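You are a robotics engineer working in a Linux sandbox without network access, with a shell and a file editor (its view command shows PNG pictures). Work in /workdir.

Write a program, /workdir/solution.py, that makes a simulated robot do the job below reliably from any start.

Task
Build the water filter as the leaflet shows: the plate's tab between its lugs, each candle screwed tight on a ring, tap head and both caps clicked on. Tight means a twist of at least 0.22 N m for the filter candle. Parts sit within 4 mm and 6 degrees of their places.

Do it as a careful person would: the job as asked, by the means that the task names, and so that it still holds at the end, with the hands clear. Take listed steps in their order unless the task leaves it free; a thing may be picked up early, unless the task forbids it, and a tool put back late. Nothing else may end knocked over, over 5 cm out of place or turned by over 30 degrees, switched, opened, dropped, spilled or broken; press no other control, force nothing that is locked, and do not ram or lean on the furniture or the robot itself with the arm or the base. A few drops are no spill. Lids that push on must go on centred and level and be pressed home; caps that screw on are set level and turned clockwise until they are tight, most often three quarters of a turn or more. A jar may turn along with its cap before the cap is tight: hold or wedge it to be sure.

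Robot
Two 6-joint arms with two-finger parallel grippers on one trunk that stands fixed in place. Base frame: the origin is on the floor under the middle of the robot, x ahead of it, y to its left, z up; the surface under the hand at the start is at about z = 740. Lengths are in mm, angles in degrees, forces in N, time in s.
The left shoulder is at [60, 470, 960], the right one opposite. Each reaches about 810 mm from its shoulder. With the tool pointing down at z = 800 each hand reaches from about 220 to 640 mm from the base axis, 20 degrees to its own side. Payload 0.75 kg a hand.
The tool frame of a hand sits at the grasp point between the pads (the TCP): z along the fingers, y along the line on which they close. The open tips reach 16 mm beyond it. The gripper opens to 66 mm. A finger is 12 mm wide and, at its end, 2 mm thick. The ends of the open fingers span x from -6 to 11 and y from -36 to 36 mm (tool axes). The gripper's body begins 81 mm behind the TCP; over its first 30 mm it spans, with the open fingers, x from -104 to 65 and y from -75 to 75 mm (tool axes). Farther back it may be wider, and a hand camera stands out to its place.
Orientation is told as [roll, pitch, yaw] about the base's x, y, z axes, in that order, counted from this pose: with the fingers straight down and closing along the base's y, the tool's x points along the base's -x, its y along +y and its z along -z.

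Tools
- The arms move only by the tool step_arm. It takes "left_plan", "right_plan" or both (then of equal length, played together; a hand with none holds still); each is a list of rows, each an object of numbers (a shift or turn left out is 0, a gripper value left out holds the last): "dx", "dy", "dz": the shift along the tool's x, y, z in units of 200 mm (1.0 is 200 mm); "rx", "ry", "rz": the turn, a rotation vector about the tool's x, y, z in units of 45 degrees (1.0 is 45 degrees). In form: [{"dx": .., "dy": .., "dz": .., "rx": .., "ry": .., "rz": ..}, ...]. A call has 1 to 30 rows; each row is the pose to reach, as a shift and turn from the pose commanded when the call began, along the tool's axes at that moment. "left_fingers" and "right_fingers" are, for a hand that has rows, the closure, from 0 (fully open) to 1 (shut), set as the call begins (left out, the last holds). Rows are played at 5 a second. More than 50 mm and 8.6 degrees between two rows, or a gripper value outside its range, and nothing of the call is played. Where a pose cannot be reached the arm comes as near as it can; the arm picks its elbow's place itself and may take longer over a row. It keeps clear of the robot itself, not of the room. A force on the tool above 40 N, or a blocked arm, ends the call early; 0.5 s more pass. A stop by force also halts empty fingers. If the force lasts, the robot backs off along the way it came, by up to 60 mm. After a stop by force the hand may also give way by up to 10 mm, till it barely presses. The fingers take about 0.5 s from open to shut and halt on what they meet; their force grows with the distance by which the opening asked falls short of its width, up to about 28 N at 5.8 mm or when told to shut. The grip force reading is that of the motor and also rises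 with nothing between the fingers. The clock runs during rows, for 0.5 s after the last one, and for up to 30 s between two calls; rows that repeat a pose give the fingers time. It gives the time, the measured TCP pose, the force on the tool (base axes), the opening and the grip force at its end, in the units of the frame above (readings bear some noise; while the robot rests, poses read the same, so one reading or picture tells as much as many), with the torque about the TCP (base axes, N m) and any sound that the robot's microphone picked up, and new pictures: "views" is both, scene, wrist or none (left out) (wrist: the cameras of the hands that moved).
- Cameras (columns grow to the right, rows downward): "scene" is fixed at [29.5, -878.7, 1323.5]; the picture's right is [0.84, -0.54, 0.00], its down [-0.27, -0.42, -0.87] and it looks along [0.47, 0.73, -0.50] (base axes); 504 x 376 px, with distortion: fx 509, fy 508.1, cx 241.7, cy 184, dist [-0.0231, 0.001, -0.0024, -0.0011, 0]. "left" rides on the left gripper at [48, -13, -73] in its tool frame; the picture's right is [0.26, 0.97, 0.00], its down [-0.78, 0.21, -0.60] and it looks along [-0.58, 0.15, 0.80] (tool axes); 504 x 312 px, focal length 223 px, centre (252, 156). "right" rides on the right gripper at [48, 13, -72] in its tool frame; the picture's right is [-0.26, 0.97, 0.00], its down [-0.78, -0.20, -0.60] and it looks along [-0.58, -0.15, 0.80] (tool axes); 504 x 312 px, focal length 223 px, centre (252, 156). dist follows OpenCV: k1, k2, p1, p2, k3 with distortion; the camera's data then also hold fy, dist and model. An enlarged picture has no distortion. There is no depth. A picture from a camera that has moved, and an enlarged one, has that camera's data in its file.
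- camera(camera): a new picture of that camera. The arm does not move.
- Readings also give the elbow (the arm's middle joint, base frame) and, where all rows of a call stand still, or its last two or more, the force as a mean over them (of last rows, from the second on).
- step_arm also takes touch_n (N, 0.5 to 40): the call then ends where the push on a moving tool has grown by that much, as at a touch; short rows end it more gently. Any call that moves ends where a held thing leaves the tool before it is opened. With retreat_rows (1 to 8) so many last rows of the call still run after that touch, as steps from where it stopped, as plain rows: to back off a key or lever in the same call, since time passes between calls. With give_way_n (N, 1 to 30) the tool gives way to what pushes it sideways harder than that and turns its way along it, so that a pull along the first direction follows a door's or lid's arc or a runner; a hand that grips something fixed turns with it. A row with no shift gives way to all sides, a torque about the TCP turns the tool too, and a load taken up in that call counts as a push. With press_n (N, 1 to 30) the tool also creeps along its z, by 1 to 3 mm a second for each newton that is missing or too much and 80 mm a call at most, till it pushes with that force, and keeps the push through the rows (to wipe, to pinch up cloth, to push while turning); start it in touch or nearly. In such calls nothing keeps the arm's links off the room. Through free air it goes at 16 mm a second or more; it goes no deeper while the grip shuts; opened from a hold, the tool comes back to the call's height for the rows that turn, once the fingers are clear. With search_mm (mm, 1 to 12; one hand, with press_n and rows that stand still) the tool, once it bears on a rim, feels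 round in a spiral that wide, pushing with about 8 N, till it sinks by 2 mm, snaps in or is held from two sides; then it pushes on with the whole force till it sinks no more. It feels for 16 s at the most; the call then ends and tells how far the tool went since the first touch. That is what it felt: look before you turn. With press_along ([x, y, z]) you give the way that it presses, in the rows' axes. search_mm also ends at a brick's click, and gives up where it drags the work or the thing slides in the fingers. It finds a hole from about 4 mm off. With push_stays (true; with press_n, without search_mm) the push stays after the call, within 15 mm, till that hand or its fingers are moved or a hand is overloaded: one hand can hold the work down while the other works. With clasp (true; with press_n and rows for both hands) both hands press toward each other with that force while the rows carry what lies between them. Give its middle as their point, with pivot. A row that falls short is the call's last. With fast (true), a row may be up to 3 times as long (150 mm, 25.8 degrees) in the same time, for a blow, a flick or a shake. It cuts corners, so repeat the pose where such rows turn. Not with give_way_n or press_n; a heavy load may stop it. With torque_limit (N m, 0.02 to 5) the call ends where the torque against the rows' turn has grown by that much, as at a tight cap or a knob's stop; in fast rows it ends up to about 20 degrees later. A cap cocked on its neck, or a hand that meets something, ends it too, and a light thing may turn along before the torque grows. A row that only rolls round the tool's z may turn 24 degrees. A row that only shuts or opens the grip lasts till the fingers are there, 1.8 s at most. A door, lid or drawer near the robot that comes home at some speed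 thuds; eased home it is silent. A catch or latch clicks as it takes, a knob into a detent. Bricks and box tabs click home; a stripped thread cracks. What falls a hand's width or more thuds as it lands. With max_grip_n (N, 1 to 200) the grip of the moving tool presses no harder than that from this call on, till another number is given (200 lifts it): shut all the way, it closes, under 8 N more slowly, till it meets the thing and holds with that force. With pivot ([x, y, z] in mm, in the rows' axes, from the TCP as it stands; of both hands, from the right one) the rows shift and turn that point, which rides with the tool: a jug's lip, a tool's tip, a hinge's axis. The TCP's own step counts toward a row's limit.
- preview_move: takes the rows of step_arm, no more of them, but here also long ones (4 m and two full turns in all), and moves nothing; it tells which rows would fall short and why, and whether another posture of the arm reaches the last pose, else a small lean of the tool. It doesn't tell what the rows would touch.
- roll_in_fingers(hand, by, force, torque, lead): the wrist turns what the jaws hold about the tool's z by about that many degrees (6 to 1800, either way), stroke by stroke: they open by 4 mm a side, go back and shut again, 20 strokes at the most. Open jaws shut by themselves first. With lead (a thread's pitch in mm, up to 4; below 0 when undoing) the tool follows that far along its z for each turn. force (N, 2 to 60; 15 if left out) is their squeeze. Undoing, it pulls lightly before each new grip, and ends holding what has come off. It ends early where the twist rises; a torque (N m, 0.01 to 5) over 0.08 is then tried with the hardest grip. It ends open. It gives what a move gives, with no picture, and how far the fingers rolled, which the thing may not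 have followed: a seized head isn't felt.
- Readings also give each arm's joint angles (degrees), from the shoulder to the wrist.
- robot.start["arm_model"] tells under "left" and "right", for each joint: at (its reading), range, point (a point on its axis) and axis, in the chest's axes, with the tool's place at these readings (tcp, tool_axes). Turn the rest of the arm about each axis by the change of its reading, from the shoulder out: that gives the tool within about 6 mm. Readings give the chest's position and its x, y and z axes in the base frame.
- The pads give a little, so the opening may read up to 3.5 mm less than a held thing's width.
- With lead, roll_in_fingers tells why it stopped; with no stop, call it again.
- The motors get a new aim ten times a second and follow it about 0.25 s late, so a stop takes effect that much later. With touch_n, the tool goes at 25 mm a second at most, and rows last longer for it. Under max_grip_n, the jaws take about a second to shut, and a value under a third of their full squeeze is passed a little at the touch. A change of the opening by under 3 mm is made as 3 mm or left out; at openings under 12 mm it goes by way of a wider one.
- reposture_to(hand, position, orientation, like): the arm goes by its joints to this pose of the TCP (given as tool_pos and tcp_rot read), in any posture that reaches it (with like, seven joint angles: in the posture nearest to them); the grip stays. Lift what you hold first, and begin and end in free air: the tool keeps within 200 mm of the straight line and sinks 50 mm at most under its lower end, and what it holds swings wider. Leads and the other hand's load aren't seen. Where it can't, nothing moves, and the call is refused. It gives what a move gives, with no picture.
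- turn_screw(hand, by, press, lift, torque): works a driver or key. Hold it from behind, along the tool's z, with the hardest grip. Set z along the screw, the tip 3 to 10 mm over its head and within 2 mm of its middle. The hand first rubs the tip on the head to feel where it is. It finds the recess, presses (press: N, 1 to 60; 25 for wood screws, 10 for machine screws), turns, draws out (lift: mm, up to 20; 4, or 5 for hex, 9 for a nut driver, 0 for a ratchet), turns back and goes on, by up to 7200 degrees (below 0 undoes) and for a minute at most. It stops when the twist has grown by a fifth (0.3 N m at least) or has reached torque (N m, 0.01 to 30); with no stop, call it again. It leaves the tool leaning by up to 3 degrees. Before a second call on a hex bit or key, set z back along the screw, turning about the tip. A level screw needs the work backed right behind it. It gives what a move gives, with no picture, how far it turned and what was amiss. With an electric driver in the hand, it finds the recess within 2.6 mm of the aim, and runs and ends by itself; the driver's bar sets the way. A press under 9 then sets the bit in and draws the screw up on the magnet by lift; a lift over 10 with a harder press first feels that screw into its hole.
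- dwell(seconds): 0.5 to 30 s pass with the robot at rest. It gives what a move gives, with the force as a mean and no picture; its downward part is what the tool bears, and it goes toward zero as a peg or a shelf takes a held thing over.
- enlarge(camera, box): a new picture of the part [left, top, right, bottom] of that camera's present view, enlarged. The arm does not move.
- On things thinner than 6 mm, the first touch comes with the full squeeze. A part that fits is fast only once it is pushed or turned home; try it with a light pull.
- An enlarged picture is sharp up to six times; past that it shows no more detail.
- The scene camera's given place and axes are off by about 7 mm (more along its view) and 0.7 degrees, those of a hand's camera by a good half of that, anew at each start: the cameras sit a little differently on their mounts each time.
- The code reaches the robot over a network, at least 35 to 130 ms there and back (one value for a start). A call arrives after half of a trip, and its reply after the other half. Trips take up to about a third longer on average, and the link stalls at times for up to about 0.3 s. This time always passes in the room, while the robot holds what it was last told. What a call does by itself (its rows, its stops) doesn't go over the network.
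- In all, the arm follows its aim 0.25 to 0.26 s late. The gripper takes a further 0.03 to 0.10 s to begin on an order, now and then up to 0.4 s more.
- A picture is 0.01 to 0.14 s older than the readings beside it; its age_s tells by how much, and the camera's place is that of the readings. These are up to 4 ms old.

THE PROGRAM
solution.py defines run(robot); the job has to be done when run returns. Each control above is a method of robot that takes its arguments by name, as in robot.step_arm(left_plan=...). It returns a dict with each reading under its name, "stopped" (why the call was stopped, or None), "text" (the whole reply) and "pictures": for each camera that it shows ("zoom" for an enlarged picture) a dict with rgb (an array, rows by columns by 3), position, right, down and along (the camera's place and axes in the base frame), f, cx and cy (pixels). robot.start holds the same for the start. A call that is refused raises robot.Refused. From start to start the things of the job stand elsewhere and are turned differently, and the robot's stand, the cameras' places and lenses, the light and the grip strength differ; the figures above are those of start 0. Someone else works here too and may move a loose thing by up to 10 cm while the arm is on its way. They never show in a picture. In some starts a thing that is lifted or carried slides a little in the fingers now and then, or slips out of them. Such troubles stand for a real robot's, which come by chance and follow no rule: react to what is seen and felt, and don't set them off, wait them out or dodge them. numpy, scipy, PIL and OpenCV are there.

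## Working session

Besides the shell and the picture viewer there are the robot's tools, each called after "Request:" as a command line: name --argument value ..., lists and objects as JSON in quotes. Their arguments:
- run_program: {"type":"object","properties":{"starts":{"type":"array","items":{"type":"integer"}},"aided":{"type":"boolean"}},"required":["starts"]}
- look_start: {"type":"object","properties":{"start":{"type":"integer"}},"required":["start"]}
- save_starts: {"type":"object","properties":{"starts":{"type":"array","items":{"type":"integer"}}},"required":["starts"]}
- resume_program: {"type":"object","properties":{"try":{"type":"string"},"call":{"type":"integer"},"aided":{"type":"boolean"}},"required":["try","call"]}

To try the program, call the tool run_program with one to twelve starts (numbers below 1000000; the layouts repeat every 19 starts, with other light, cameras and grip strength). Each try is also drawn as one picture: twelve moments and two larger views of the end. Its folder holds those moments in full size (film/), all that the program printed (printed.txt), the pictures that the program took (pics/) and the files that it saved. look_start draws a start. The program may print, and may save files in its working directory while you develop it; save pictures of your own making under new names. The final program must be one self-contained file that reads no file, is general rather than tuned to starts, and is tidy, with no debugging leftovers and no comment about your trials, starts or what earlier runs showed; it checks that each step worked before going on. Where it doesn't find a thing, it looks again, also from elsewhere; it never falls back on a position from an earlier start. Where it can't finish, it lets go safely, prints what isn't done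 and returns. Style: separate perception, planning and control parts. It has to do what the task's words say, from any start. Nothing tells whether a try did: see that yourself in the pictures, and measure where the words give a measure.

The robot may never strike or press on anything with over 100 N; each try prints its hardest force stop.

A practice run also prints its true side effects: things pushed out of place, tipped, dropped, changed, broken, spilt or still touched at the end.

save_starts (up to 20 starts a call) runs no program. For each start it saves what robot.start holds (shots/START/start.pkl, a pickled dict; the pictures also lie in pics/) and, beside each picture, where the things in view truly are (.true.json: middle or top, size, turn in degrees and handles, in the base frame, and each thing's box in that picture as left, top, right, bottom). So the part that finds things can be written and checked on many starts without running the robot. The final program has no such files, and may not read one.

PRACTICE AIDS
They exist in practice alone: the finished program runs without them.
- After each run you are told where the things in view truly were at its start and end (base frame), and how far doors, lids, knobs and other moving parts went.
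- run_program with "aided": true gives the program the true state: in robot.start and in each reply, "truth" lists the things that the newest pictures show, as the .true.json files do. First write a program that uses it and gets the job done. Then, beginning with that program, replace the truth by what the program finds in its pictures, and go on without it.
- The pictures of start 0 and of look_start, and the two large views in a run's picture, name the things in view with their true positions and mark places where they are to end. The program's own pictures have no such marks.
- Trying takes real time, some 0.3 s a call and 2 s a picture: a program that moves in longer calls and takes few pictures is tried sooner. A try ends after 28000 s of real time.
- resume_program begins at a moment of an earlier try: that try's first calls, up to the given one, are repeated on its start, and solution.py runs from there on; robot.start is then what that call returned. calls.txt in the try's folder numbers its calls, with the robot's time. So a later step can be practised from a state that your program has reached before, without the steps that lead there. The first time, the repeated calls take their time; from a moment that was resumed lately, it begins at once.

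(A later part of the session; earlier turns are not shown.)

```bash
cd /workdir; cat src2/room.py src2/parts.py
```

```text
from parts import *
from arm import *

# =============================================================================
# Planning: what is in the way
# =============================================================================

# Balls (x, y, z, radius) that cover a finger, y counted from its pad, and the rest of the hand, in the tool frame.
FINGER_BALLS = np.array([(x, y, z, r) for xs, y, z, r in [
    ((1, 6.5), 1, 14.2, 2.3), ((0, 7), 2.3, 8, 3.2), ((-3, 3, 9), 3.5, 1, 4), ((-5, 2, 9), 6, -8, 6),
    ((-7, 1, 9), 9, -19, 8), ((-8, 9), 12, -32, 11), ((-10, 4, 17), 14, -48, 13), ((-8, 12), 14, -68, 14)] for x in xs])
HAND_BALLS = np.array([(x, y, -98, 19) for x in (-15, 15) for y in (-60, -30, 0, 30, 60)] + [
    (0, 0, -125, 38), (0, 0, -160, 36), (0, 0, -200, 38), (48, -12, -78, 18), (48, 12, -78, 18), (35, 0, -95, 18),
    (-80, 0, -120, 32), (-50, 0, -135, 24)], float)
FOREARM_RADIUS = 38.0
CRUISE = 900.0  # hand and load travel above this height, which clears the loose parts even if they have been moved

# Furniture: the robot's own stand in the base frame, the leaflet and the wall behind the board in the board's frame.
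ROBOT_STAND = Shape(boxes=[("", (-200, -600, 0), (205, 600, 825))])
LEAFLET_STAND, LEAFLET_POSE = Shape(boxes=[("", (0, -60, 0), (150, 600, 330))]), pose([185.0, 0.0, -12.0], rot_y(22.0))
WALL = Shape(boxes=[("", (310, -1000, -12), (500, 1000, 800))])


# How far a part may be from the pose expected of it: shifts (mm) and turns (degrees) along the base axes.
STANDING = vec(30.0, 30.0, 0.6, 0.2, 0.2, 10.0)
SEATED = vec(30.0, 30.0, 1.0, 0.4, 0.4, 10.0)
LOOSE = vec(30.0, 30.0, 6.0, 6.0, 6.0, 10.0)


class Part:
    """A part as far as it is known. It is lost till it has been found, and has a seat once it is fitted."""

    def __init__(self, kind, T, shape=None):
        self.kind, self.shape = kind, shape or SHAPES[kind]
        self.seat, self.lost = None, True
        self.expect(T, LOOSE)

    def expect(self, T, spread):
        """Begins a new stay: earlier sightings no longer tell where the part is."""
        self.stay = Stay(self.shape, T, spread)

    def renew(self, T=None):
        """Begins a new stay that rests as the last one did, after the part may have slid."""
        T = self.pose if T is None else T
        self.expect(slid(self.stay.expected, T), self.stay.spread)
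        self.stay.pose = T

    def rests_like(self, T, spread):
        """Takes the height and the lean that are expected in this stay from pose T."""
        self.stay.expected, self.stay.spread = slid(T, self.pose), spread

    @property
    def pose(self):
        return self.stay.pose

    @property
    def centre(self):
        return apply(self.pose, self.shape.centre)

    @property
    def lean(self):
        return angle_between(axis_of(self.pose), UP)


class Room:
    """What is known to stand on the table."""

    reserved = ()  # shapes and poses that nothing may be set down on

    def __init__(self):
        self.board, self.holders = None, []
        self.parts = [Part(kind, pose(UP * BOARD_TOP)) for kind in INVENTORY]

    def of_kind(self, kind):
        return [part for part in self.parts if part.kind == kind]

    def the(self, kind):
        return self.of_kind(kind)[0]

    def stack(self):
        return [part for part in self.parts if part.kind == "tank" or part.seat is not None]

    def datum(self):
        """The part of the filter that shows best from above."""
        return [part for part in self.stack() if part.kind in ("tank", "plate", "lid")][-1]

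    def move_stack(self, before, after, without=()):
        """Moves the filter's parts along with one of them, which has slid from one pose to another."""
        for part in self.stack():
            if part not in without:
                part.renew(slid(before, after) @ inverse(before) @ part.pose)

    def fog(self):
        """The height up to which the parts that are lost may stand anywhere."""
        return max([(part.pose[2, 3] if part.seat else BOARD_TOP) + part.shape.hull[:, 2].max()
                    for part in self.parts if part.lost], default=TABLE_TOP)

    def seat_pose(self, seat):
        return self.the(seat.carrier).pose @ pose(seat.place)

    def on_board(self, points):
        """The points in the board's frame."""
        return apply(inverse(self.board), points)

    def ground(self, points, margin=0.0):
        """The height of the board or the table under each point."""
        if self.board is None:
            return np.full(np.shape(points)[:-1], BOARD_TOP)
        over = (np.abs(self.on_board(points)[..., :2]) < BOARD_HALF + np.asarray(margin)[..., None]).all(-1)
        return np.where(over, BOARD_TOP, TABLE_TOP)

    def things(self, without=()):
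        return ([(part.shape, part.pose) for part in self.parts if part not in without and not part.lost]
                + [(shape, pose([*stay.pose[:2, 3], BOARD_TOP])) for shape, stay in self.holders])

    def strays(self):
        """The lost parts at the places where they were last known to be."""
        return [(part.shape, part.pose) for part in self.parts if part.lost and part.centre[:2].any()]

    @property
    def leaflet(self):
        return LEAFLET_STAND, self.board @ LEAFLET_POSE

    def obstacles(self, without=()):
        behind = [] if self.board is None else [self.leaflet, (WALL, self.board)]
        tall_strays = [(shape, T) for shape, T in self.strays() if shape.size > 80.0]
        return self.things(without) + tall_strays + [(ROBOT_STAND, pose())] + behind


def outline_of(shape, T, spacing=12.0):
    """Points round the ground that a shape covers."""
    corners = cv2.convexHull(apply(T, shape.hull)[:, :2].astype(np.float32))[:, 0]
    corners = np.vstack([corners, corners[0]])
    lengths = np.r_[0.0, np.cumsum(np.linalg.norm(np.diff(corners, axis=0), axis=1))]
    steps = np.linspace(0.0, lengths[-1], int(lengths[-1] / spacing) + 8, endpoint=False)
    return np.c_[np.interp(steps, lengths, corners[:, 0]), np.interp(steps, lengths, corners[:, 1])]


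def gap_to(obstacles, points, radii, enough=40.0):
    """The smallest gap between some balls and the obstacles, if it is less than enough."""
    for shape, T in obstacles:
        local = apply(inverse(T), points)
        near = np.linalg.norm(local - shape.centre, axis=1) - radii < shape.size + enough
        if near.any():
            enough = min(enough, float((shape.distance(local[near]) - radii[near]).min()))
    return enough


def arm_balls(arm, q, opening):
    """Centres and radii of the balls that cover the fingers, the hand and the forearm, in that order."""
    elbow, wrist, tool = arm.linkage.chain(q)
    finger = FINGER_BALLS + [0.0, opening / 2, 0.0, 0.0]
    hand = np.vstack([finger, finger * [1, -1, 1, 1], HAND_BALLS])
    forearm = np.linspace(wrist, elbow, 8)[1:]
    return np.vstack([apply(tool, hand[:, :3]), forearm]), np.r_[hand[:, 3], np.full(len(forearm), FOREARM_RADIUS)]


def posture(arm, T):
    """Joint angles for a tool pose, if they are well clear of the joints' ends and of singular postures."""
    q = arm.linkage.inverse(T)
    if q is None:
        return None
    low, high = arm.linkage.limits.T
    inside = ((q > low + 4.0) & (q < high - 4.0)).all()
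    return q if inside and 28.0 < q[2] < 150.0 and abs(q[3]) < 115.0 and q[4] > 14.0 else None


def loaded_balls(arm, q, opening=None, load=None):
    """The arm's balls, and the points of a load (part, pose in the tool frame) or else of what it holds."""
    points, radii = arm_balls(arm, q, arm.opening if opening is None else opening)
    part, in_hand = load or (arm.held, arm.in_hand)
    if part is None:
        return points, radii
    skin = apply(arm.linkage.forward(q) @ in_hand, part.shape.skin)
    return np.vstack([points, skin]), np.r_[radii, np.zeros(len(skin))]


def lowest(arm, q):
    points, radii = loaded_balls(arm, q)
    return float((points[:, 2] - radii).min())


def free_gap(room, arm, q, opening=None, load=None):
    """The gap that the arm and its load have to everything that is known, at this posture."""
    points, radii = loaded_balls(arm, q, opening, load)
    above = float((points[:, 2] - radii - room.ground(points, radii + 10.0)).min())
    return min(above, gap_to(room.obstacles([load[0] if load else arm.held]), points, radii))


def joint_line(a, b, step=4.0):
    count = int(np.abs((b - a) * [1.0, 1.0, 1.0, 0.7, 0.7, 0.55]).max() / step) + 1
    return list(np.linspace(a, b, count + 1)[1:])


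def route(room, arm, goal):
    """A joint path from the arm's posture to the goal, with a wide margin to all things if there is one."""
    for margin, give in ((28.0, 2.0), (14.0, 5.0)):
        path = route_with_margin(room, arm, goal, margin, give)
        if path is not None:
            return path
    raise Setback(f"the {arm.side} arm has no free way")


def route_with_margin(room, arm, goal, margin, give):
    """A path that keeps high and has this margin, or about its ends as much as they have less some give; or None."""
    start, floor = arm.joints, max(CRUISE, room.fog() + 15.0)
    ends = [(place_of(arm.linkage.forward(q)), free_gap(room, arm, q) - give) for q in (start, goal)]

    def clear(a, b):
        for q in joint_line(a, b, 2.0):
            tcp = place_of(arm.linkage.forward(q))
            if free_gap(room, arm, q) < min([margin] + [gap + 0.15 * norm((tcp - end)[:2]) for end, gap in ends]):
                return False
            if lowest(arm, q) < floor and min(norm((tcp - end)[:2]) for end, _ in ends) > 70.0:
                return False
        return True

    def ways_out(q):
        """Paths that lift the tool from a posture, higher and higher, drawn in to the shoulder where they must."""
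        path, T = [q], arm.linkage.forward(q)
        inward = unit((arm.linkage.shoulder - place_of(T)) * [1.0, 1.0, 0.0])
        yield path
        for _ in range(14):
            for shift in (UP * 30.0, UP * 25.0 + inward * 15.0, UP * 15.0 + inward * 25.0):
                higher = posture(arm, shifted(T, shift))
                if higher is not None and clear(path[-1], higher):
                    path, T = path + [higher], shifted(T, shift)
                    break
            else:
                return
            yield path

    if clear(start, goal):
        return joint_line(start, goal)
    outs, ins = list(ways_out(start)), list(ways_out(goal))

    def height(path):
        return arm.linkage.forward(path[-1])[2, 3]

    levels = np.arange(min(height(outs[0]), height(ins[0])) + 30.0, max(height(outs[-1]), height(ins[-1])) + 30.0, 30.0)
    tried = set()
    for level in levels:
        out, into = (min(paths, key=lambda path: abs(height(path) - level)) for paths in (outs, ins))
        if (len(out), len(into)) not in tried:
            tried.add((len(out), len(into)))
            if clear(out[-1], into[-1]):
                return out[1:] + joint_line(out[-1], into[-1]) + into[-2::-1]
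    rng = np.random.default_rng(0)
    for _ in range(60):
        via = (outs[-1][-1] + ins[-1][-1]) / 2 + rng.normal(size=6) * [15, 15, 15, 5, 10, 5] + [0, -15, 0, 0, 0, 0]
        if posture(arm, arm.linkage.forward(via)) is not None and clear(outs[-1][-1], via) and clear(via, ins[-1][-1]):
            return outs[-1][1:] + joint_line(outs[-1][-1], via) + joint_line(via, ins[-1][-1]) + ins[-1][-2::-1]
    return None


def look_pose(arm, target, distance, R):
    """The tool pose with these axes whose camera has the target at that distance, just short of the fingertips."""
    eye = place_of(arm.mount)
    sight = unit(vec(0.0, 0.0, 62.0) - eye)
    return pose(target - R @ (eye + sight * distance), R)


def find_look(room, arm, target, distance, wish=(0.0, 10.0, 0.0)):
    """A free posture that looks at the target, as near as may be to the wished side, tilt and roll."""
    ahead = heading(target - arm.linkage.shoulder)
    options = [(side, tilt, wish[2] * share, far) for side in (-40, -20, 0, 20, 40) for tilt in range(-20, 61, 10)
               for share in (1.0, 0.5) for far in (1.0, 1.3, 1.7, 2.2)]
    options.sort(key=lambda o: abs(o[0] - wish[0]) / 2 + abs(o[1] - wish[1]) + abs(o[2] - wish[2]) / 3 + 50 * (o[3] - 1))
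    for side, tilt, roll, far in options:
        q = posture(arm, look_pose(arm, target, distance * far, tool_axes(ahead + side, tilt) @ rot_z(roll)))
        if q is not None and q[2] > 44.0 and lowest(arm, q) > room.fog() + 20.0 and free_gap(room, arm, q) > 30.0:
            return q
    raise Setback(f"the {arm.side} arm finds no place to look from")
from shapes import *

# =============================================================================
# The parts. Each part's frame has z = 0 at its foot; +x points to the tank's tap and the plate's tab.
# =============================================================================

TABLE_TOP, BOARD_TOP = 740.0, 752.0
BOARD_HALF = vec(170.0, 420.0)
TABLE_SEAM = -580.0  # where the next table begins, to the right of the board's middle
SOCKET = vec(127.6, 0.0, 0.0)
STUDS = [bearing(a) * 46.0 for a in (60.0, 180.0, 300.0)]
STUD_PROFILE = [(5.9, 17.2), (5.9, 34.5), (5.2, 35.5), (5.2, 37.2), (0.0, 37.2)]

SHAPES = {
    "tank": Shape(
        [("white", (0, 0), [(88.7, 3), (82, 72)]),
         ("blue", (0, 0), [(82, 72), (82, 78.8)]),
         ("white", (0, 0), [(82, 78.8), (82, 185), (78.6, 185), (78.6, 79), (0, 79)]),
         ("white", SOCKET[:2], [(5.6, 67), (6.6, 80), (12.9, 91), (12.9, 125.4), (9.5, 125.4), (9.5, 111), (0, 111)]),
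         ("white", SOCKET[:2], [(31.3, 5.2), (31.3, 14.3), (0, 14.3)])],
        [("blue", (80, -20.2, 171.5), (99.7, 20.2, 182.9)), ("blue", (87.7, -20.2, 182.9), (99.7, -13.8, 192.7)),
         ("blue", (87.7, 13.8, 182.9), (99.7, 20.2, 192.7)), ("white", (80, -39, 2), (164.5, 39, 5.2))]),
    "plate": Shape(
        [("blue", (0, 0), [(0, 0), (76, 0), (77, 9.6), (86, 9.6), (86, 25.7), (84.4, 25.7), (83, 17.2), (6.7, 17.2),
                           (6.7, 54), (5, 57), (0, 57)])]
        + [("white", stud[:2], STUD_PROFILE) for stud in STUDS],
        [("blue", (84, -11.7, 9.8), (103.7, 11.7, 16.3))]),
    "ring": Shape([("red", (0, 0), [(7.2, 0), (17, 0), (17, 4.6), (7.2, 4.6), (7.2, 0)])]),
    "barrel": Shape([("glass", (0, 0), [(78.5, 2), (82, 2), (82, 134.3), (78.5, 134.3)])], clear=True),
    "lid": Shape([("white", (0, 0), [(76, 0), (76, 8.4), (85, 8.4), (85, 13), (27.8, 13), (27.8, 29), (24.7, 29), (24.7, 7.4)])]),
    "strainer": Shape([("steel", (0, 0), [(0, 0), (21, 0), (23.4, 3), (23.4, 28), (28.2, 28), (28.2, 31.6), (23.5, 31.6),
                                          (23.5, 42), (20.4, 42), (20.4, 2), (0, 2)])]),
    "candle": Shape([("white", (0, 0), [(6.5, 0), (24.5, 0), (24.5, 16.1), (23.9, 16.1)]),
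                     ("beige", (0, 0), [(23.9, 16.1), (23.9, 86.8), (20.4, 97.2), (10, 101.8), (0, 103)])]),
    "dust cap": Shape([("blue", (0, 0), [(0, 0.4), (28, 0.4), (28, 11.7), (26, 16), (0, 16)])]),
    "tap head": Shape([("white", (0, 0), [(0, 0), (7.2, 0), (8.5, 2), (8.5, 12.7)]),
                       ("blue", (0, 0), [(8.5, 12.7), (14.7, 12.7), (14.7, 22.9), (11.5, 28), (0, 28)])]),
    "vent cap": Shape([("grey", (0, 0), [(0, 0), (11, 0), (11, 13.1), (8, 18), (0, 18)])]),
}

TAB = Shape(boxes=SHAPES["plate"].boxes)

# The parts in the order in which they are looked for: the large ones first, as they hide the others.
INVENTORY = ["tank", "plate", "lid", "barrel"] + ["candle"] * 3 + ["ring"] * 3 + ["dust cap", "tap head", "strainer", "vent cap"]
KEYED = ("tank", "plate")

# What holds a part ready on the board, and how high it holds it.
HOLDERS = {"ring": (Shape([("", (0, 0), [(5.2, 0), (5.2, 16), (0, 16)])]), 7.5),
           "tap head": (Shape([("", (0, 0), [(13.5, 0), (13.5, 12.5), (0, 12.5)])]), 0.0)}

# The leans of a part's axis at which it can rest on a level top, besides upright.
OTHER_RESTS = {"candle": (90.5,), "strainer": (80.0, 180.0), "tap head": (90.0, 180.0), "vent cap": (90.0, 180.0),
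               "dust cap": (180.0,)}


class Seat:
    """Where a part sits on its carrier, and the heights over that place at which things happen to it.

    At entry it begins to slide in, at catch it meets its snap or thread, and at rise it clears all the rest.
    """

    def __init__(self, kind, carrier, place, entry, catch=0.0, rise=0.0):
        self.kind, self.carrier, self.place, self.entry, self.catch = kind, carrier, place, entry, catch
        self.rise = max(rise, entry) + 25.0
        self.screws = kind == "candle"
        self.clicks = catch > 0.0 and not self.screws


LEAFLET = ([Seat("tap head", "tank", SOCKET + UP * 112.8, 13.0, catch=3.0),
            Seat("plate", "tank", UP * 175.6, 10.0),
            Seat("vent cap", "plate", UP * 45.8, 11.5, catch=3.0)]
           + [Seat("ring", "plate", stud + UP * 17.0, 20.0) for stud in STUDS]
           + [Seat("candle", "plate", stud + UP * 21.8, 16.0, catch=6.3) for stud in STUDS]
           + [Seat("barrel", "plate", UP * 17.2, 9.0, rise=112.0),
              Seat("lid", "barrel", UP * 126.6, 9.0),
              Seat("strainer", "lid", UP * 1.0, 28.0),
              Seat("dust cap", "strainer", UP * 31.6, 11.0, catch=3.0)])


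def rest_pose(shape, spot, lean=0.0, yaw=0.0):
    """The pose of a shape that rests on a level top with its middle over the spot."""
    T = pose(R=rot_z(yaw) @ rot_y(lean))
    middle = apply(T, shape.centre)
    lowest = apply(T, shape.hull)[:, 2].min() if lean else 0.0
    return shifted(T, spot - [middle[0], middle[1], lowest])
```

```bash
cd /workdir; cat src2/plan.py src2/find.py
```

```text
from room import *

# =============================================================================
# Planning: grasps, seats and places to set things down
# =============================================================================

FINGERTIP, PAD_MIDDLE, WALL_THICKNESS = 16.4, 3.0, 3.4


class Grasp:
    """A tool pose in a part's frame. Grasps of one family differ only by a turn about the part's axis."""

    def __init__(self, family, T, width):
        self.family, self.pose, self.width = family, T, width
        self.tilt = angle_between(axis_of(T), -UP)
        self.opening = min(max(width + 18.0, 36.0), FULL_OPENING)
        self.on_wall = width == WALL_THICKNESS

    def drawn_back(self, tool):
        """The tool pose from which the fingers come: straight above a wall, or else back along the fingers."""
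        return shifted(tool, UP * 60.0 if self.on_wall else -axis_of(tool) * 50.0)


def tool_at(point, depth, azimuth, tilt, across=PAD_MIDDLE):
    """The tool pose that has a point between its pads, at some depth behind the fingertips."""
    R = tool_axes(azimuth, tilt)
    return pose(point - R @ [across, 0.0, FINGERTIP - depth], R)


def top_grasps(lowest, depth, width, most=55, across=PAD_MIDDLE):
    """Grasps across a round part from above, with the fingertips down to the given height on it."""
    tilts = [tilt for tilt in range(-55, 56, 5) if abs(tilt) <= most and (tilt % 10 == 0 or abs(tilt) > 30)]
    heights = {tilt: lowest + depth * bearing(tilt)[0] + 5.0 * abs(bearing(tilt)[1]) for tilt in tilts}
    return [Grasp(("top", lowest, tilt), tool_at(UP * heights[tilt], depth, azimuth, tilt, across), width)
            for tilt in tilts for azimuth in range(0, 360, 15)]


def body_grasps(height, depth, width):
    """Grasps across a round part at a slant, to turn it over."""
    return [Grasp(("body", side * tilt), tool_at(UP * height, depth, azimuth, side * tilt), width)
            for tilt in (20, 35, 45, 55, 70, 90, 110, 135, 150) for side in (-1, 1) for azimuth in range(0, 360, 15)]


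def wall_grasps(radius, top, depth, skip=0):
    """Grasps on the wall of an open vessel that lean along the rim; the pads lie along the chord that they cover."""
    grasps = []
    for tilt, side in itertools.product((-30, -15, 0, 15, 25, 35, 45, 52), (-1, 1)):
        height, chord = top - depth / 2 * bearing(tilt)[0], side * (90.0 - 7.0 * (tilt / 52.0) ** 3)
        grasps += [Grasp(("wall", side, tilt), tool_at(bearing(angle) * radius + UP * height, depth / 2, angle + chord, tilt),
                         WALL_THICKNESS) for angle in range(skip, 361 - max(skip, 1), 10)]
    return grasps


GRASPS = {
    "tank": wall_grasps(79.8, 185.0, 44.0, skip=40),
    "barrel": wall_grasps(80.0, 135.0, 26.0),
    "plate": top_grasps(27.0, 16.0, 13.4),
    "lid": top_grasps(15.0, 7.0, 55.6),
    "ring": top_grasps(-1.5, 3.8, 34.0, most=40) + top_grasps(0.3, 2.0, 34.0, most=30),
    "candle": top_grasps(62.0, 18.0, 47.8, most=0, across=0.0) + body_grasps(62.0, 16.0, 47.8),
    "strainer": top_grasps(35.5, 3.5, 47.0) + body_grasps(26.0, 12.0, 56.4),
    "dust cap": top_grasps(2.5, 5.0, 56.0) + body_grasps(8.0, 5.0, 56.0),
    "tap head": top_grasps(13.5, 5.0, 29.4) + body_grasps(18.0, 6.0, 29.4),
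    "vent cap": top_grasps(2.5, 6.0, 22.0) + body_grasps(8.0, 6.0, 22.0),
}


def reach_cost(room, arm, part, T, grasp, rise=40.0, elbow=None):
    """How awkward it is to hold the part at pose T with this grasp, and to come and go; None if it can't be done."""
    tool = T @ grasp.pose
    tilt = angle_between(axis_of(tool), -UP)
    if tilt > 57.0 or abs(tool[2, 1]) > 0.45:
        return None
    postures = [posture(arm, X) for X in (tool, shifted(tool, UP * rise), grasp.drawn_back(tool))]
    least = 42.0 if elbow is None else elbow
    if any(q is None or q[2] < least - 6.0 for q in postures) or postures[0][2] < least or np.ptp(postures, axis=0).max() > 60.0:
        return None
    obstacles, fingers = room.obstacles([part]), 2 * len(FINGER_BALLS)
    points, radii = arm_balls(arm, postures[0], grasp.opening)
    above = points[:, 2] - radii - room.ground(points)
    if above[:fingers].min() < -1.2:
        return None
    points[:fingers, 2] += 6.0
    gap = min(above[fingers:].min() - 3.0, gap_to(obstacles, points, radii, 18.0))
    if gap > 2.5:
        gap = min(gap, gap_to([(part.shape, T)], points[fingers:], radii[fingers:], 18.0),
                  gap_to(obstacles, *arm_balls(arm, postures[2], grasp.opening), 18.0))
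    if gap <= 2.5:
        return None
    _, _, bent, twist, bend, roll = postures[0]
    bent = min(q[2] for q in postures)
    return (18.0 - gap + 0.12 * tilt + 12.0 * abs(tool[2, 1]) + 0.25 * max(0.0, 70.0 - bent) + 0.6 * max(0.0, 48.0 - bent)
            + 0.03 * abs(twist) + 0.3 * max(0.0, 30.0 - bend) + 0.015 * abs(roll) + 0.1 * max(0.0, abs(roll) - 130.0))


def ways_to_take(room, arm, part, T, grasps=None, **limits):
    """The grasps that work on the part at pose T, with their costs, best first."""
    costs = [(reach_cost(room, arm, part, T, grasp, **limits), grasp) for grasp in grasps or GRASPS[part.kind]]
    return sorted([way for way in costs if way[0] is not None], key=lambda way: way[0])


class Goal:
    """Where a part is to go: a pose, or any turn of it about its own axis."""

    def __init__(self, T, any_turn, rise=40.0, most_tilt=180.0):
        self.pose, self.any_turn, self.rise, self.most_tilt = T, any_turn, rise, most_tilt
        self.known = {}

    def way(self, room, arm, part, grasp):
        """The cost and the tool pose of the best way to get there with this grasp, or None."""
        key = arm.side, grasp.family if self.any_turn else grasp
            poses = [self.pose @ pose(R=rot_z(a)) for a in (range(0, 360, 15) if self.any_turn else [0])]
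            ways = [(reach_cost(room, arm, part, T, grasp, self.rise), T @ grasp.pose)
                    for T in poses if grasp.tilt <= self.most_tilt]
            self.known[key] = min([way for way in ways if way[0] is not None], key=lambda way: way[0], default=None)


def way_as_held(room, arm, goal):
    """The way to a goal for a part as it lies in the hand; the fingers may come to rest a little before the part does."""
    grasp = Grasp(None, inverse(arm.in_hand), arm.grasp.width)
    for height in (0.0, 3.0, 6.0):
        way = Goal(shifted(goal.pose, UP * height), goal.any_turn, goal.rise, goal.most_tilt + 6.0).way(room, arm, arm.held, grasp)
        if way is not None:
            return way
    return None


class Transfer:
    """One arm takes a part with a grasp and brings it to a goal, where the tool has the given pose."""

    def __init__(self, cost, arm, grasp, goal, tool):
        self.cost, self.arm, self.grasp, self.goal, self.tool = cost, arm, grasp, goal, tool

    @property
    def result(self):
        return self.tool @ inverse(self.grasp.pose)


def best_transfer(room, arm, part, ways, goal):
    best = None
    for cost, grasp in ways:
        if best is not None and cost >= best.cost:
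            break
        way = goal.way(room, arm, part, grasp)
        if way is not None and (best is None or cost + way[0] < best.cost):
            best = Transfer(cost + way[0], arm, grasp, goal, way[1])
    return best


def free_spots(room, part):
    """Level places on the board and on the table beside it where the part fits, each with its gap to other things."""
    radius = part.shape.rings[:, 2].max()
    x, y = np.meshgrid(np.arange(-270.0, 151.0, 10.0), np.arange(-1000.0, 401.0, 10.0))
    x, y = x.ravel(), y.ravel()
    foot = min(radius, 25.0) + 8.0
    to_edges = np.sort(BOARD_HALF - np.abs(np.c_[x, y]))
    on_board = (to_edges[:, 0] > foot) & (to_edges[:, 1] > radius)
    beside = (y < -BOARD_HALF[1] - radius - 15.0) & (y > TABLE_SEAM + foot + 15.0) & (x > -200.0 + radius)
    beside |= (y < TABLE_SEAM - foot - 15.0) & (x > -280.0 + radius)
    spots = apply(room.board, np.c_[x, y, np.where(on_board, 0.0, TABLE_TOP - BOARD_TOP)][on_board | beside])
    gaps = np.full(len(spots), 60.0)
    strays = room.strays()
    for k, (shape, T) in enumerate([*strays, *room.things([part]), *room.reserved]):
        outline = outline_of(shape, T)
        offsets = spots[:, None, :2] - outline
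        sides = np.roll(outline, -1, axis=0) - outline
        inside = (sides[:, 0] * offsets[..., 1] - sides[:, 1] * offsets[..., 0] > 0.0).all(1)
        elbow_room = 25.0 * (shape is SHAPES["tank"]) + 100.0 * (k < len(strays))
        gaps = np.minimum(gaps, np.linalg.norm(offsets, axis=2).min(1) * ~inside - radius - elbow_room)
    return spots[gaps > 7.0], gaps[gaps > 7.0]


def spread_out(spots, costs, apart, count):
    """The cheapest spots that lie some way apart."""
    chosen = []
    for k in np.argsort(costs):
        if len(chosen) < count and all(norm(spots[k] - spots[j]) >= apart for j in chosen):
            chosen.append(k)
    return chosen


def span(arm, points):
    return np.linalg.norm((points - arm.linkage.shoulder)[..., :2], axis=-1)


def fits_at(room, part, T, gap=6.0):
    skin = apply(T, part.shape.skin)
    return gap_to(room.obstacles([part]), skin, np.zeros(len(skin))) > gap


def seat_goal(room, seat):
    return Goal(room.seat_pose(seat), seat.kind not in KEYED, seat.rise, 7.0 if seat.screws else 21.0 if seat.clicks or seat.kind == "barrel" else 41.0)


def grasp_in_seat(room, arm, part, seat):
    """The best grasp with which to press or screw a part that has entered its seat."""
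    most_tilt = seat_goal(room, seat).most_tilt
    ways = ways_to_take(room, arm, part, part.pose, [grasp for grasp in GRASPS[part.kind] if grasp.tilt <= most_tilt])
    if not ways:
        raise Setback(f"the {part.kind} cannot be taken where it sits")
    return ways[0][1]


def resting_goals(room, arm, builder, part, lean, count):
    """Goals for a part at this lean, where the arm can leave it and the builder can take it."""
    spots, gaps = free_spots(room, part)
    costs = np.maximum(span(builder, spots), 450.0) + 1.5 * np.maximum(span(arm, spots) - 580.0, 0.0) - 1.5 * gaps
    costs += 0.1 * np.linalg.norm(spots - part.centre, axis=1) + 2.0 * np.maximum(300.0 - span(builder, spots), 0.0)
    for k in spread_out(spots, costs, 35.0, count):
        for yaw in range(0, 360, 30) if lean or part.kind in KEYED else [0]:
            T = rest_pose(part.shape, spots[k], lean, yaw)
            if fits_at(room, part, T):
                yield Goal(T, part.kind not in KEYED)


def dark_goals(room, arm, part):
    """Goals on the board with as much bare board round them as there is."""
    spots, gaps = free_spots(room, part)
    insets = (BOARD_HALF - np.abs(room.on_board(spots)[:, :2])).min(1)
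    costs = np.maximum(span(arm, spots), 450.0) - 2.0 * np.minimum(insets, 130.0) - 2.0 * gaps
    return [Goal(rest_pose(part.shape, spots[k]), True) for k in spread_out(spots, costs, 50.0, 5) if insets[k] > 0.0]


def next_transfer(room, arms, builder, part, goal):
    """The transfer that brings a part to its goal, or else to a rest from which the way there is shorter; or None.

    With no goal, the part is to stand upright at a rest where the builder can take it with ease.
    """
    ways = {arm: ways_to_take(room, arm, part, part.pose) for arm in arms if span(arm, part.centre) < 900.0}
    direct = goal and best_transfer(room, builder, part, ways.get(builder, []), goal)
    if direct is not None and direct.cost < 30.0:
        return direct
    best = (np.inf, None) if direct is None else (direct.cost - 12.0, direct)
    for lean in sorted((0.0, *OTHER_RESTS.get(part.kind, ()))):
        if best[1] is not None and lean or lean > part.lean + 15.0:
            break
        for arm in [arm for arm in ways if ways[arm]]:
            for rest in resting_goals(room, arm, builder, part, lean, 2 if lean else 5):
                first = best_transfer(room, arm, part, ways[arm], rest)
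                if first is not None and first.cost < best[0]:
                    onward = onward_cost(room, builder, part, rest.pose, goal)
                    best = min(best, (first.cost + onward, first), key=lambda option: option[0])
    return best[1]


def onward_cost(room, builder, part, T, goal):
    """The cost of the builder's next transfer from pose T, or a high one that grows with what is left to do."""
    lean = angle_between(axis_of(T), UP)
    ways = ways_to_take(room, builder, part, T)
    if lean < 1.0 and goal is None and ways:
        return ways[0][0]
    if lean < 1.0 and goal is not None:
        onward = best_transfer(room, builder, part, ways, goal)
        if onward is not None:
            return onward.cost
    costs = [cost for cost, grasp in ways if grasp.tilt < 56.0]
    return 100.0 + lean + min(costs, default=50.0 + span(builder, place_of(T)) / 5.0)
from parts import *

# =============================================================================
# Perception: telling a part by its edges and colours, and searching pictures for it
# =============================================================================

PLAIN = 0.13  # the mean of an edge map where there is nothing in particular
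TILTED = (8.0, 22.0)  # about how far a wide and a narrow part lean when they hang over the board's edge
TILE = 90.0  # over this width a shape keeps its outline well enough


def likeness(colours, name):
    """How well each colour goes with a name, from 0 to 1, under any of the usual lights."""
    red, green, blue = colours.T
    light, cool, warm = colours.mean(1), (blue - red) / (blue + red + 20.0), (red - green) / (red + green + 20.0)
    if name == "blue":
        return ramp(cool, 0.08, 0.18)
    if name == "red":
        return ramp(warm, 0.12, 0.2)
    if name in ("white", "beige"):
        return ramp(light, *((70.0, 115.0) if name == "white" else (110.0, 160.0))) * ramp(np.abs(cool), 0.28, 0.17)
    if name == "grey":
        return ramp(light, 55.0, 90.0) * ramp(np.abs(cool), 0.17, 0.1)
    return ramp(np.abs(cool), 0.4, 0.22)


def colour_match(shape, T, view):
    """How well the view has the shape's colours where its faces would show."""
    outline = view.project(apply(T, shape.hull))
    low, high = np.maximum(outline.min(0), 0.0), np.minimum(outline.max(0), [view.width, view.height])
    pixels = np.stack(np.meshgrid(*np.linspace(low, high, 26).T), -1).reshape(-1, 2)
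    eye, rays = apply(inverse(T), view.eye), view.rays(pixels) @ T[:3, :3]
    depths, faces = shape.cast(eye, rays)
    shown = (faces >= 0) & view.shows(pixels)
    shown[shown] = view.sees(apply(T, eye + rays[shown] * depths[shown, None]))
    colours, names = view.colours(pixels), np.where(shown, shape.face_colours[faces], "")
    named = [(name, names == name) for name in set(names) - {""}]
    matches = [(likeness(colours[where], name).mean(), min(where.sum(), 30)) for name, where in named]
    return 1.0 if shape.clear or not matches else float(np.average([m[0] for m in matches], weights=[m[1] for m in matches]))


def best_fit(shape, guesses, view, slack, spread, pivot=None, reach=0.0):
    """The best fit within some slack (mm) of any of the guesses; its score counts edges and colours.

    reach (mm) is how far single edges may still be off when the shape as a whole has been slid into place.
    """
    keep = 3 if len(guesses) < 4 else 1
    pixels = float(np.clip(reach * view.f / view.depth(apply(guesses[0], shape.centre)), 6.0, 20.0))
    fits = [fit_shape(shape, T, view, spread, pixels, guess, pivot)
            for guess in guesses for T in slide_search(shape, guess, view, slack, keep) + [guess] * (keep > 1 or slack < 5.0)]
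    for fit in fits:
        fit.score *= min(1.0, 0.2 + colour_match(shape, fit.pose, view))
    return max(fits, key=lambda fit: fit.gain)


def tab_score(T, view):
    """How well the view shows the plate's tab at this pose, which is all that tells one third of a turn from the next."""
    edges = Edges(TAB, T, view, count=300)
    return edge_equations(edges, T, place_of(T), 2.0)[2] / max(edges.total, 1) * colour_match(TAB, T, view)


def find_board(views, near):
    """The pose of the dark rectangle that stands out best in a map of the table round a point."""
    step, band = 2.0, 5
    xs, ys = np.arange(-450.0, 450.0, step), np.arange(-720.0, 720.0, step)
    points = np.stack([*np.meshgrid(near[0] + xs, near[1] + ys, indexing="ij"), np.full((len(xs), len(ys)), BOARD_TOP)], -1)
    dark, weight = np.zeros(points.shape[:2]), np.full(points.shape[:2], 1e-6)
    for view in views:
        pixels = view.project(points)
        colours = view.colours(pixels)
        steep = view.shows(pixels) * (view.depth(points) > 30.0) * np.maximum(unit(view.eye - points)[..., 2], 0.0) ** 4
        dark += steep * ramp(colours.max(-1) + 1.5 * np.ptp(colours, axis=-1), 230.0, 150.0)
        weight += steep
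    dark = np.where(weight > 1e-4, dark / weight, 0.4).astype(np.float32)
    best = -np.inf, None
    for yaw in np.arange(-20.0, 20.0, 0.25):
        middle = len(ys) / 2, len(xs) / 2
        square = cv2.warpAffine(dark, cv2.getRotationMatrix2D(middle, -yaw, 1.0), dark.shape[::-1])
        inner, whole, outer = (cv2.boxFilter(square, -1, (int(BOARD_HALF[1]) + 1 + grow, int(BOARD_HALF[0]) + 1 + grow),
                                             normalize=False, borderType=cv2.BORDER_CONSTANT) for grow in (-2 * band, 0, 2 * band))
        _, score, _, (column, row) = cv2.minMaxLoc(2.0 * whole - inner - outer + 0.05 * whole)
        T = pose([*near[:2], BOARD_TOP], rot_z(yaw)) @ pose([xs[row], ys[column], 0.0])
        best = max(best, (score, T), key=lambda found: found[0])
    return best[1]


@functools.lru_cache(maxsize=4000)
def outline_from(shape, direction):
    return shape.edges(shape.centre + unit(direction) * max(350.0, 3.0 * shape.size), shape.size / 6.0)


class Evidence:
    """A view with its edge maps at several scales."""

    def __init__(self, view):
        self.view, self.maps = view, {}

    def worth(self, points):
        """How well the view shows some points."""
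        depths = self.view.depth(points)
        return float((self.view.shows(self.view.project(points)) * (depths > 60.0) / np.maximum(depths, 300.0)).mean())

    def votes(self, shape, T, offsets, step):
        """For the shape at pose T, shifted by each offset: how much more response its edges have than a plain top."""
        view = self.view
        points, tangents = outline_from(shape, tuple(np.round(7.0 * unit(apply(inverse(T), view.eye) - shape.centre))))
        points, tangents = apply(T, points), tangents @ T[:3, :3].T
        along_edge = view.project(points + 0.05 * tangents) - view.project(points)
        scale = 2.0 ** np.clip(np.round(np.log2(1.4 * norm(place_of(T) - view.eye) / (step * view.f))), -4, 0)
        if scale not in self.maps:
            self.maps[scale] = direction_maps(view, scale)
        maps = self.maps[scale]
        bins = np.round(np.arctan2(along_edge[:, 0], -along_edge[:, 1]) / np.pi * len(maps)).astype(int) % len(maps)
        pixels = view.project(points + offsets[:, None])
        shown = view.shows(pixels)
        u, v = (np.where(shown[..., None], pixels, 0.0) * scale).astype(int).transpose(2, 0, 1)
        return ((maps[bins, v, u] - PLAIN) * shown).sum(1)


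def turns_of(T, step):
    return [T @ pose(R=rot_z(angle)) for angle in np.arange(0.0, 360.0, step)]


def leaning(shape, lean, step):
    return [rest_pose(shape, np.zeros(3), lean, yaw) for yaw in np.arange(0.0, 360.0, step if lean < 180.0 else 360.0)]


class Sweep:
    """Views of the table, in which parts are looked for one after the other."""

    def __init__(self, views, ground):
        self.evidence, self.ground = [Evidence(view) for view in views], ground

    def explain(self, shape, T):
        """Takes a known thing out of the search."""
        for e in [] if shape.clear else self.evidence:
            e.view.hide(apply(T, shape.hull), 2.0)

    def _best_views(self, points, count):
        worths = [e.worth(points) for e in self.evidence]
        return [self.evidence[k] for k in np.argsort(worths)[::-1][:count] if worths[k] > 0.0]

    def candidates(self, shape, rests, middle, half, count=1, step=None, views=5, level=None):
        """The best poses, each after its score, for a shape in one of its rests within a rectangle on the table."""
        step = step or float(np.clip(shape.size / 10.0, 2.5, 8.0))
        spots = np.stack(np.meshgrid(*[np.arange(m - h, m + h, step) for m, h in zip(middle, half)], [0.0]), -1)[:, :, 0]
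        spots[..., 2] = self.ground(spots) if level is None else level
        scores, side = np.zeros((len(rests),) + spots.shape[:2]), int(TILE / step)
        for row in range(0, spots.shape[0], side):
            for column in range(0, spots.shape[1], side):
                tile = spots[row:row + side, column:column + side]
                centre = tile.mean((0, 1))
                offsets = tile.reshape(-1, 3) - centre
                for e in self._best_views(centre + (shape.hull[::7] + offsets[::29, None]).reshape(-1, 3), views):
                    votes = [e.votes(shape, shifted(rest, centre), offsets, step) for rest in rests]
                    scores[:, row:row + side, column:column + side] += np.reshape(votes, (-1,) + tile.shape[:2])
        best, found = scores.max(0), []
        for _ in range(count):
            row, column = np.unravel_index(best.argmax(), best.shape)
            found.append((float(best[row, column]), shifted(rests[scores[:, row, column].argmax()], spots[row, column])))
            best[np.linalg.norm(spots - spots[row, column], axis=2) < 0.6 * shape.size + 6.0] = -np.inf
        return found

    def proposals(self, kind, shape, middle, half, count, thorough):
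        """For each of the likeliest places of a part, the poses that it may have there."""
        upright = [pose()] + ([pose(UP * HOLDERS[kind][1])] if kind in HOLDERS and HOLDERS[kind][1] else [])
        leans = OTHER_RESTS.get(kind, ())
        rests = turns_of(pose(), 90.0) if kind in KEYED else list(upright)
        if leans and (thorough or kind == "candle"):
            rests += leaning(shape, leans[0], 20.0 if shape.size > 40.0 else 40.0)
        for _, T in self.candidates(shape, rests, middle, half, count):
            spot, near = apply(T, shape.centre), (0.3 * min(shape.size, 60.0) + 8.0,) * 2
            groups = [(turns_of(pose(), 8.0) if kind in KEYED else upright, None)]
            groups += [(leaning(shape, lean, 400.0 / shape.size), None) for lean in leans if thorough or lean < 180.0]
            if kind not in KEYED and np.ptp(self.ground(spot + circle(shape.size))) > 1.0:
                groups.append((leaning(shape, TILTED[0] if shape.size > 60.0 else TILTED[1], 30.0), TABLE_TOP))
            found = [self.candidates(shape, rests, spot, near, level=level)[0] for rests, level in groups]
            best = max(score for score, _ in found)
            if best > 0.0:
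                yield [T for score, T in sorted(found, key=lambda f: -f[0]) if score > 0.7 * best]
```

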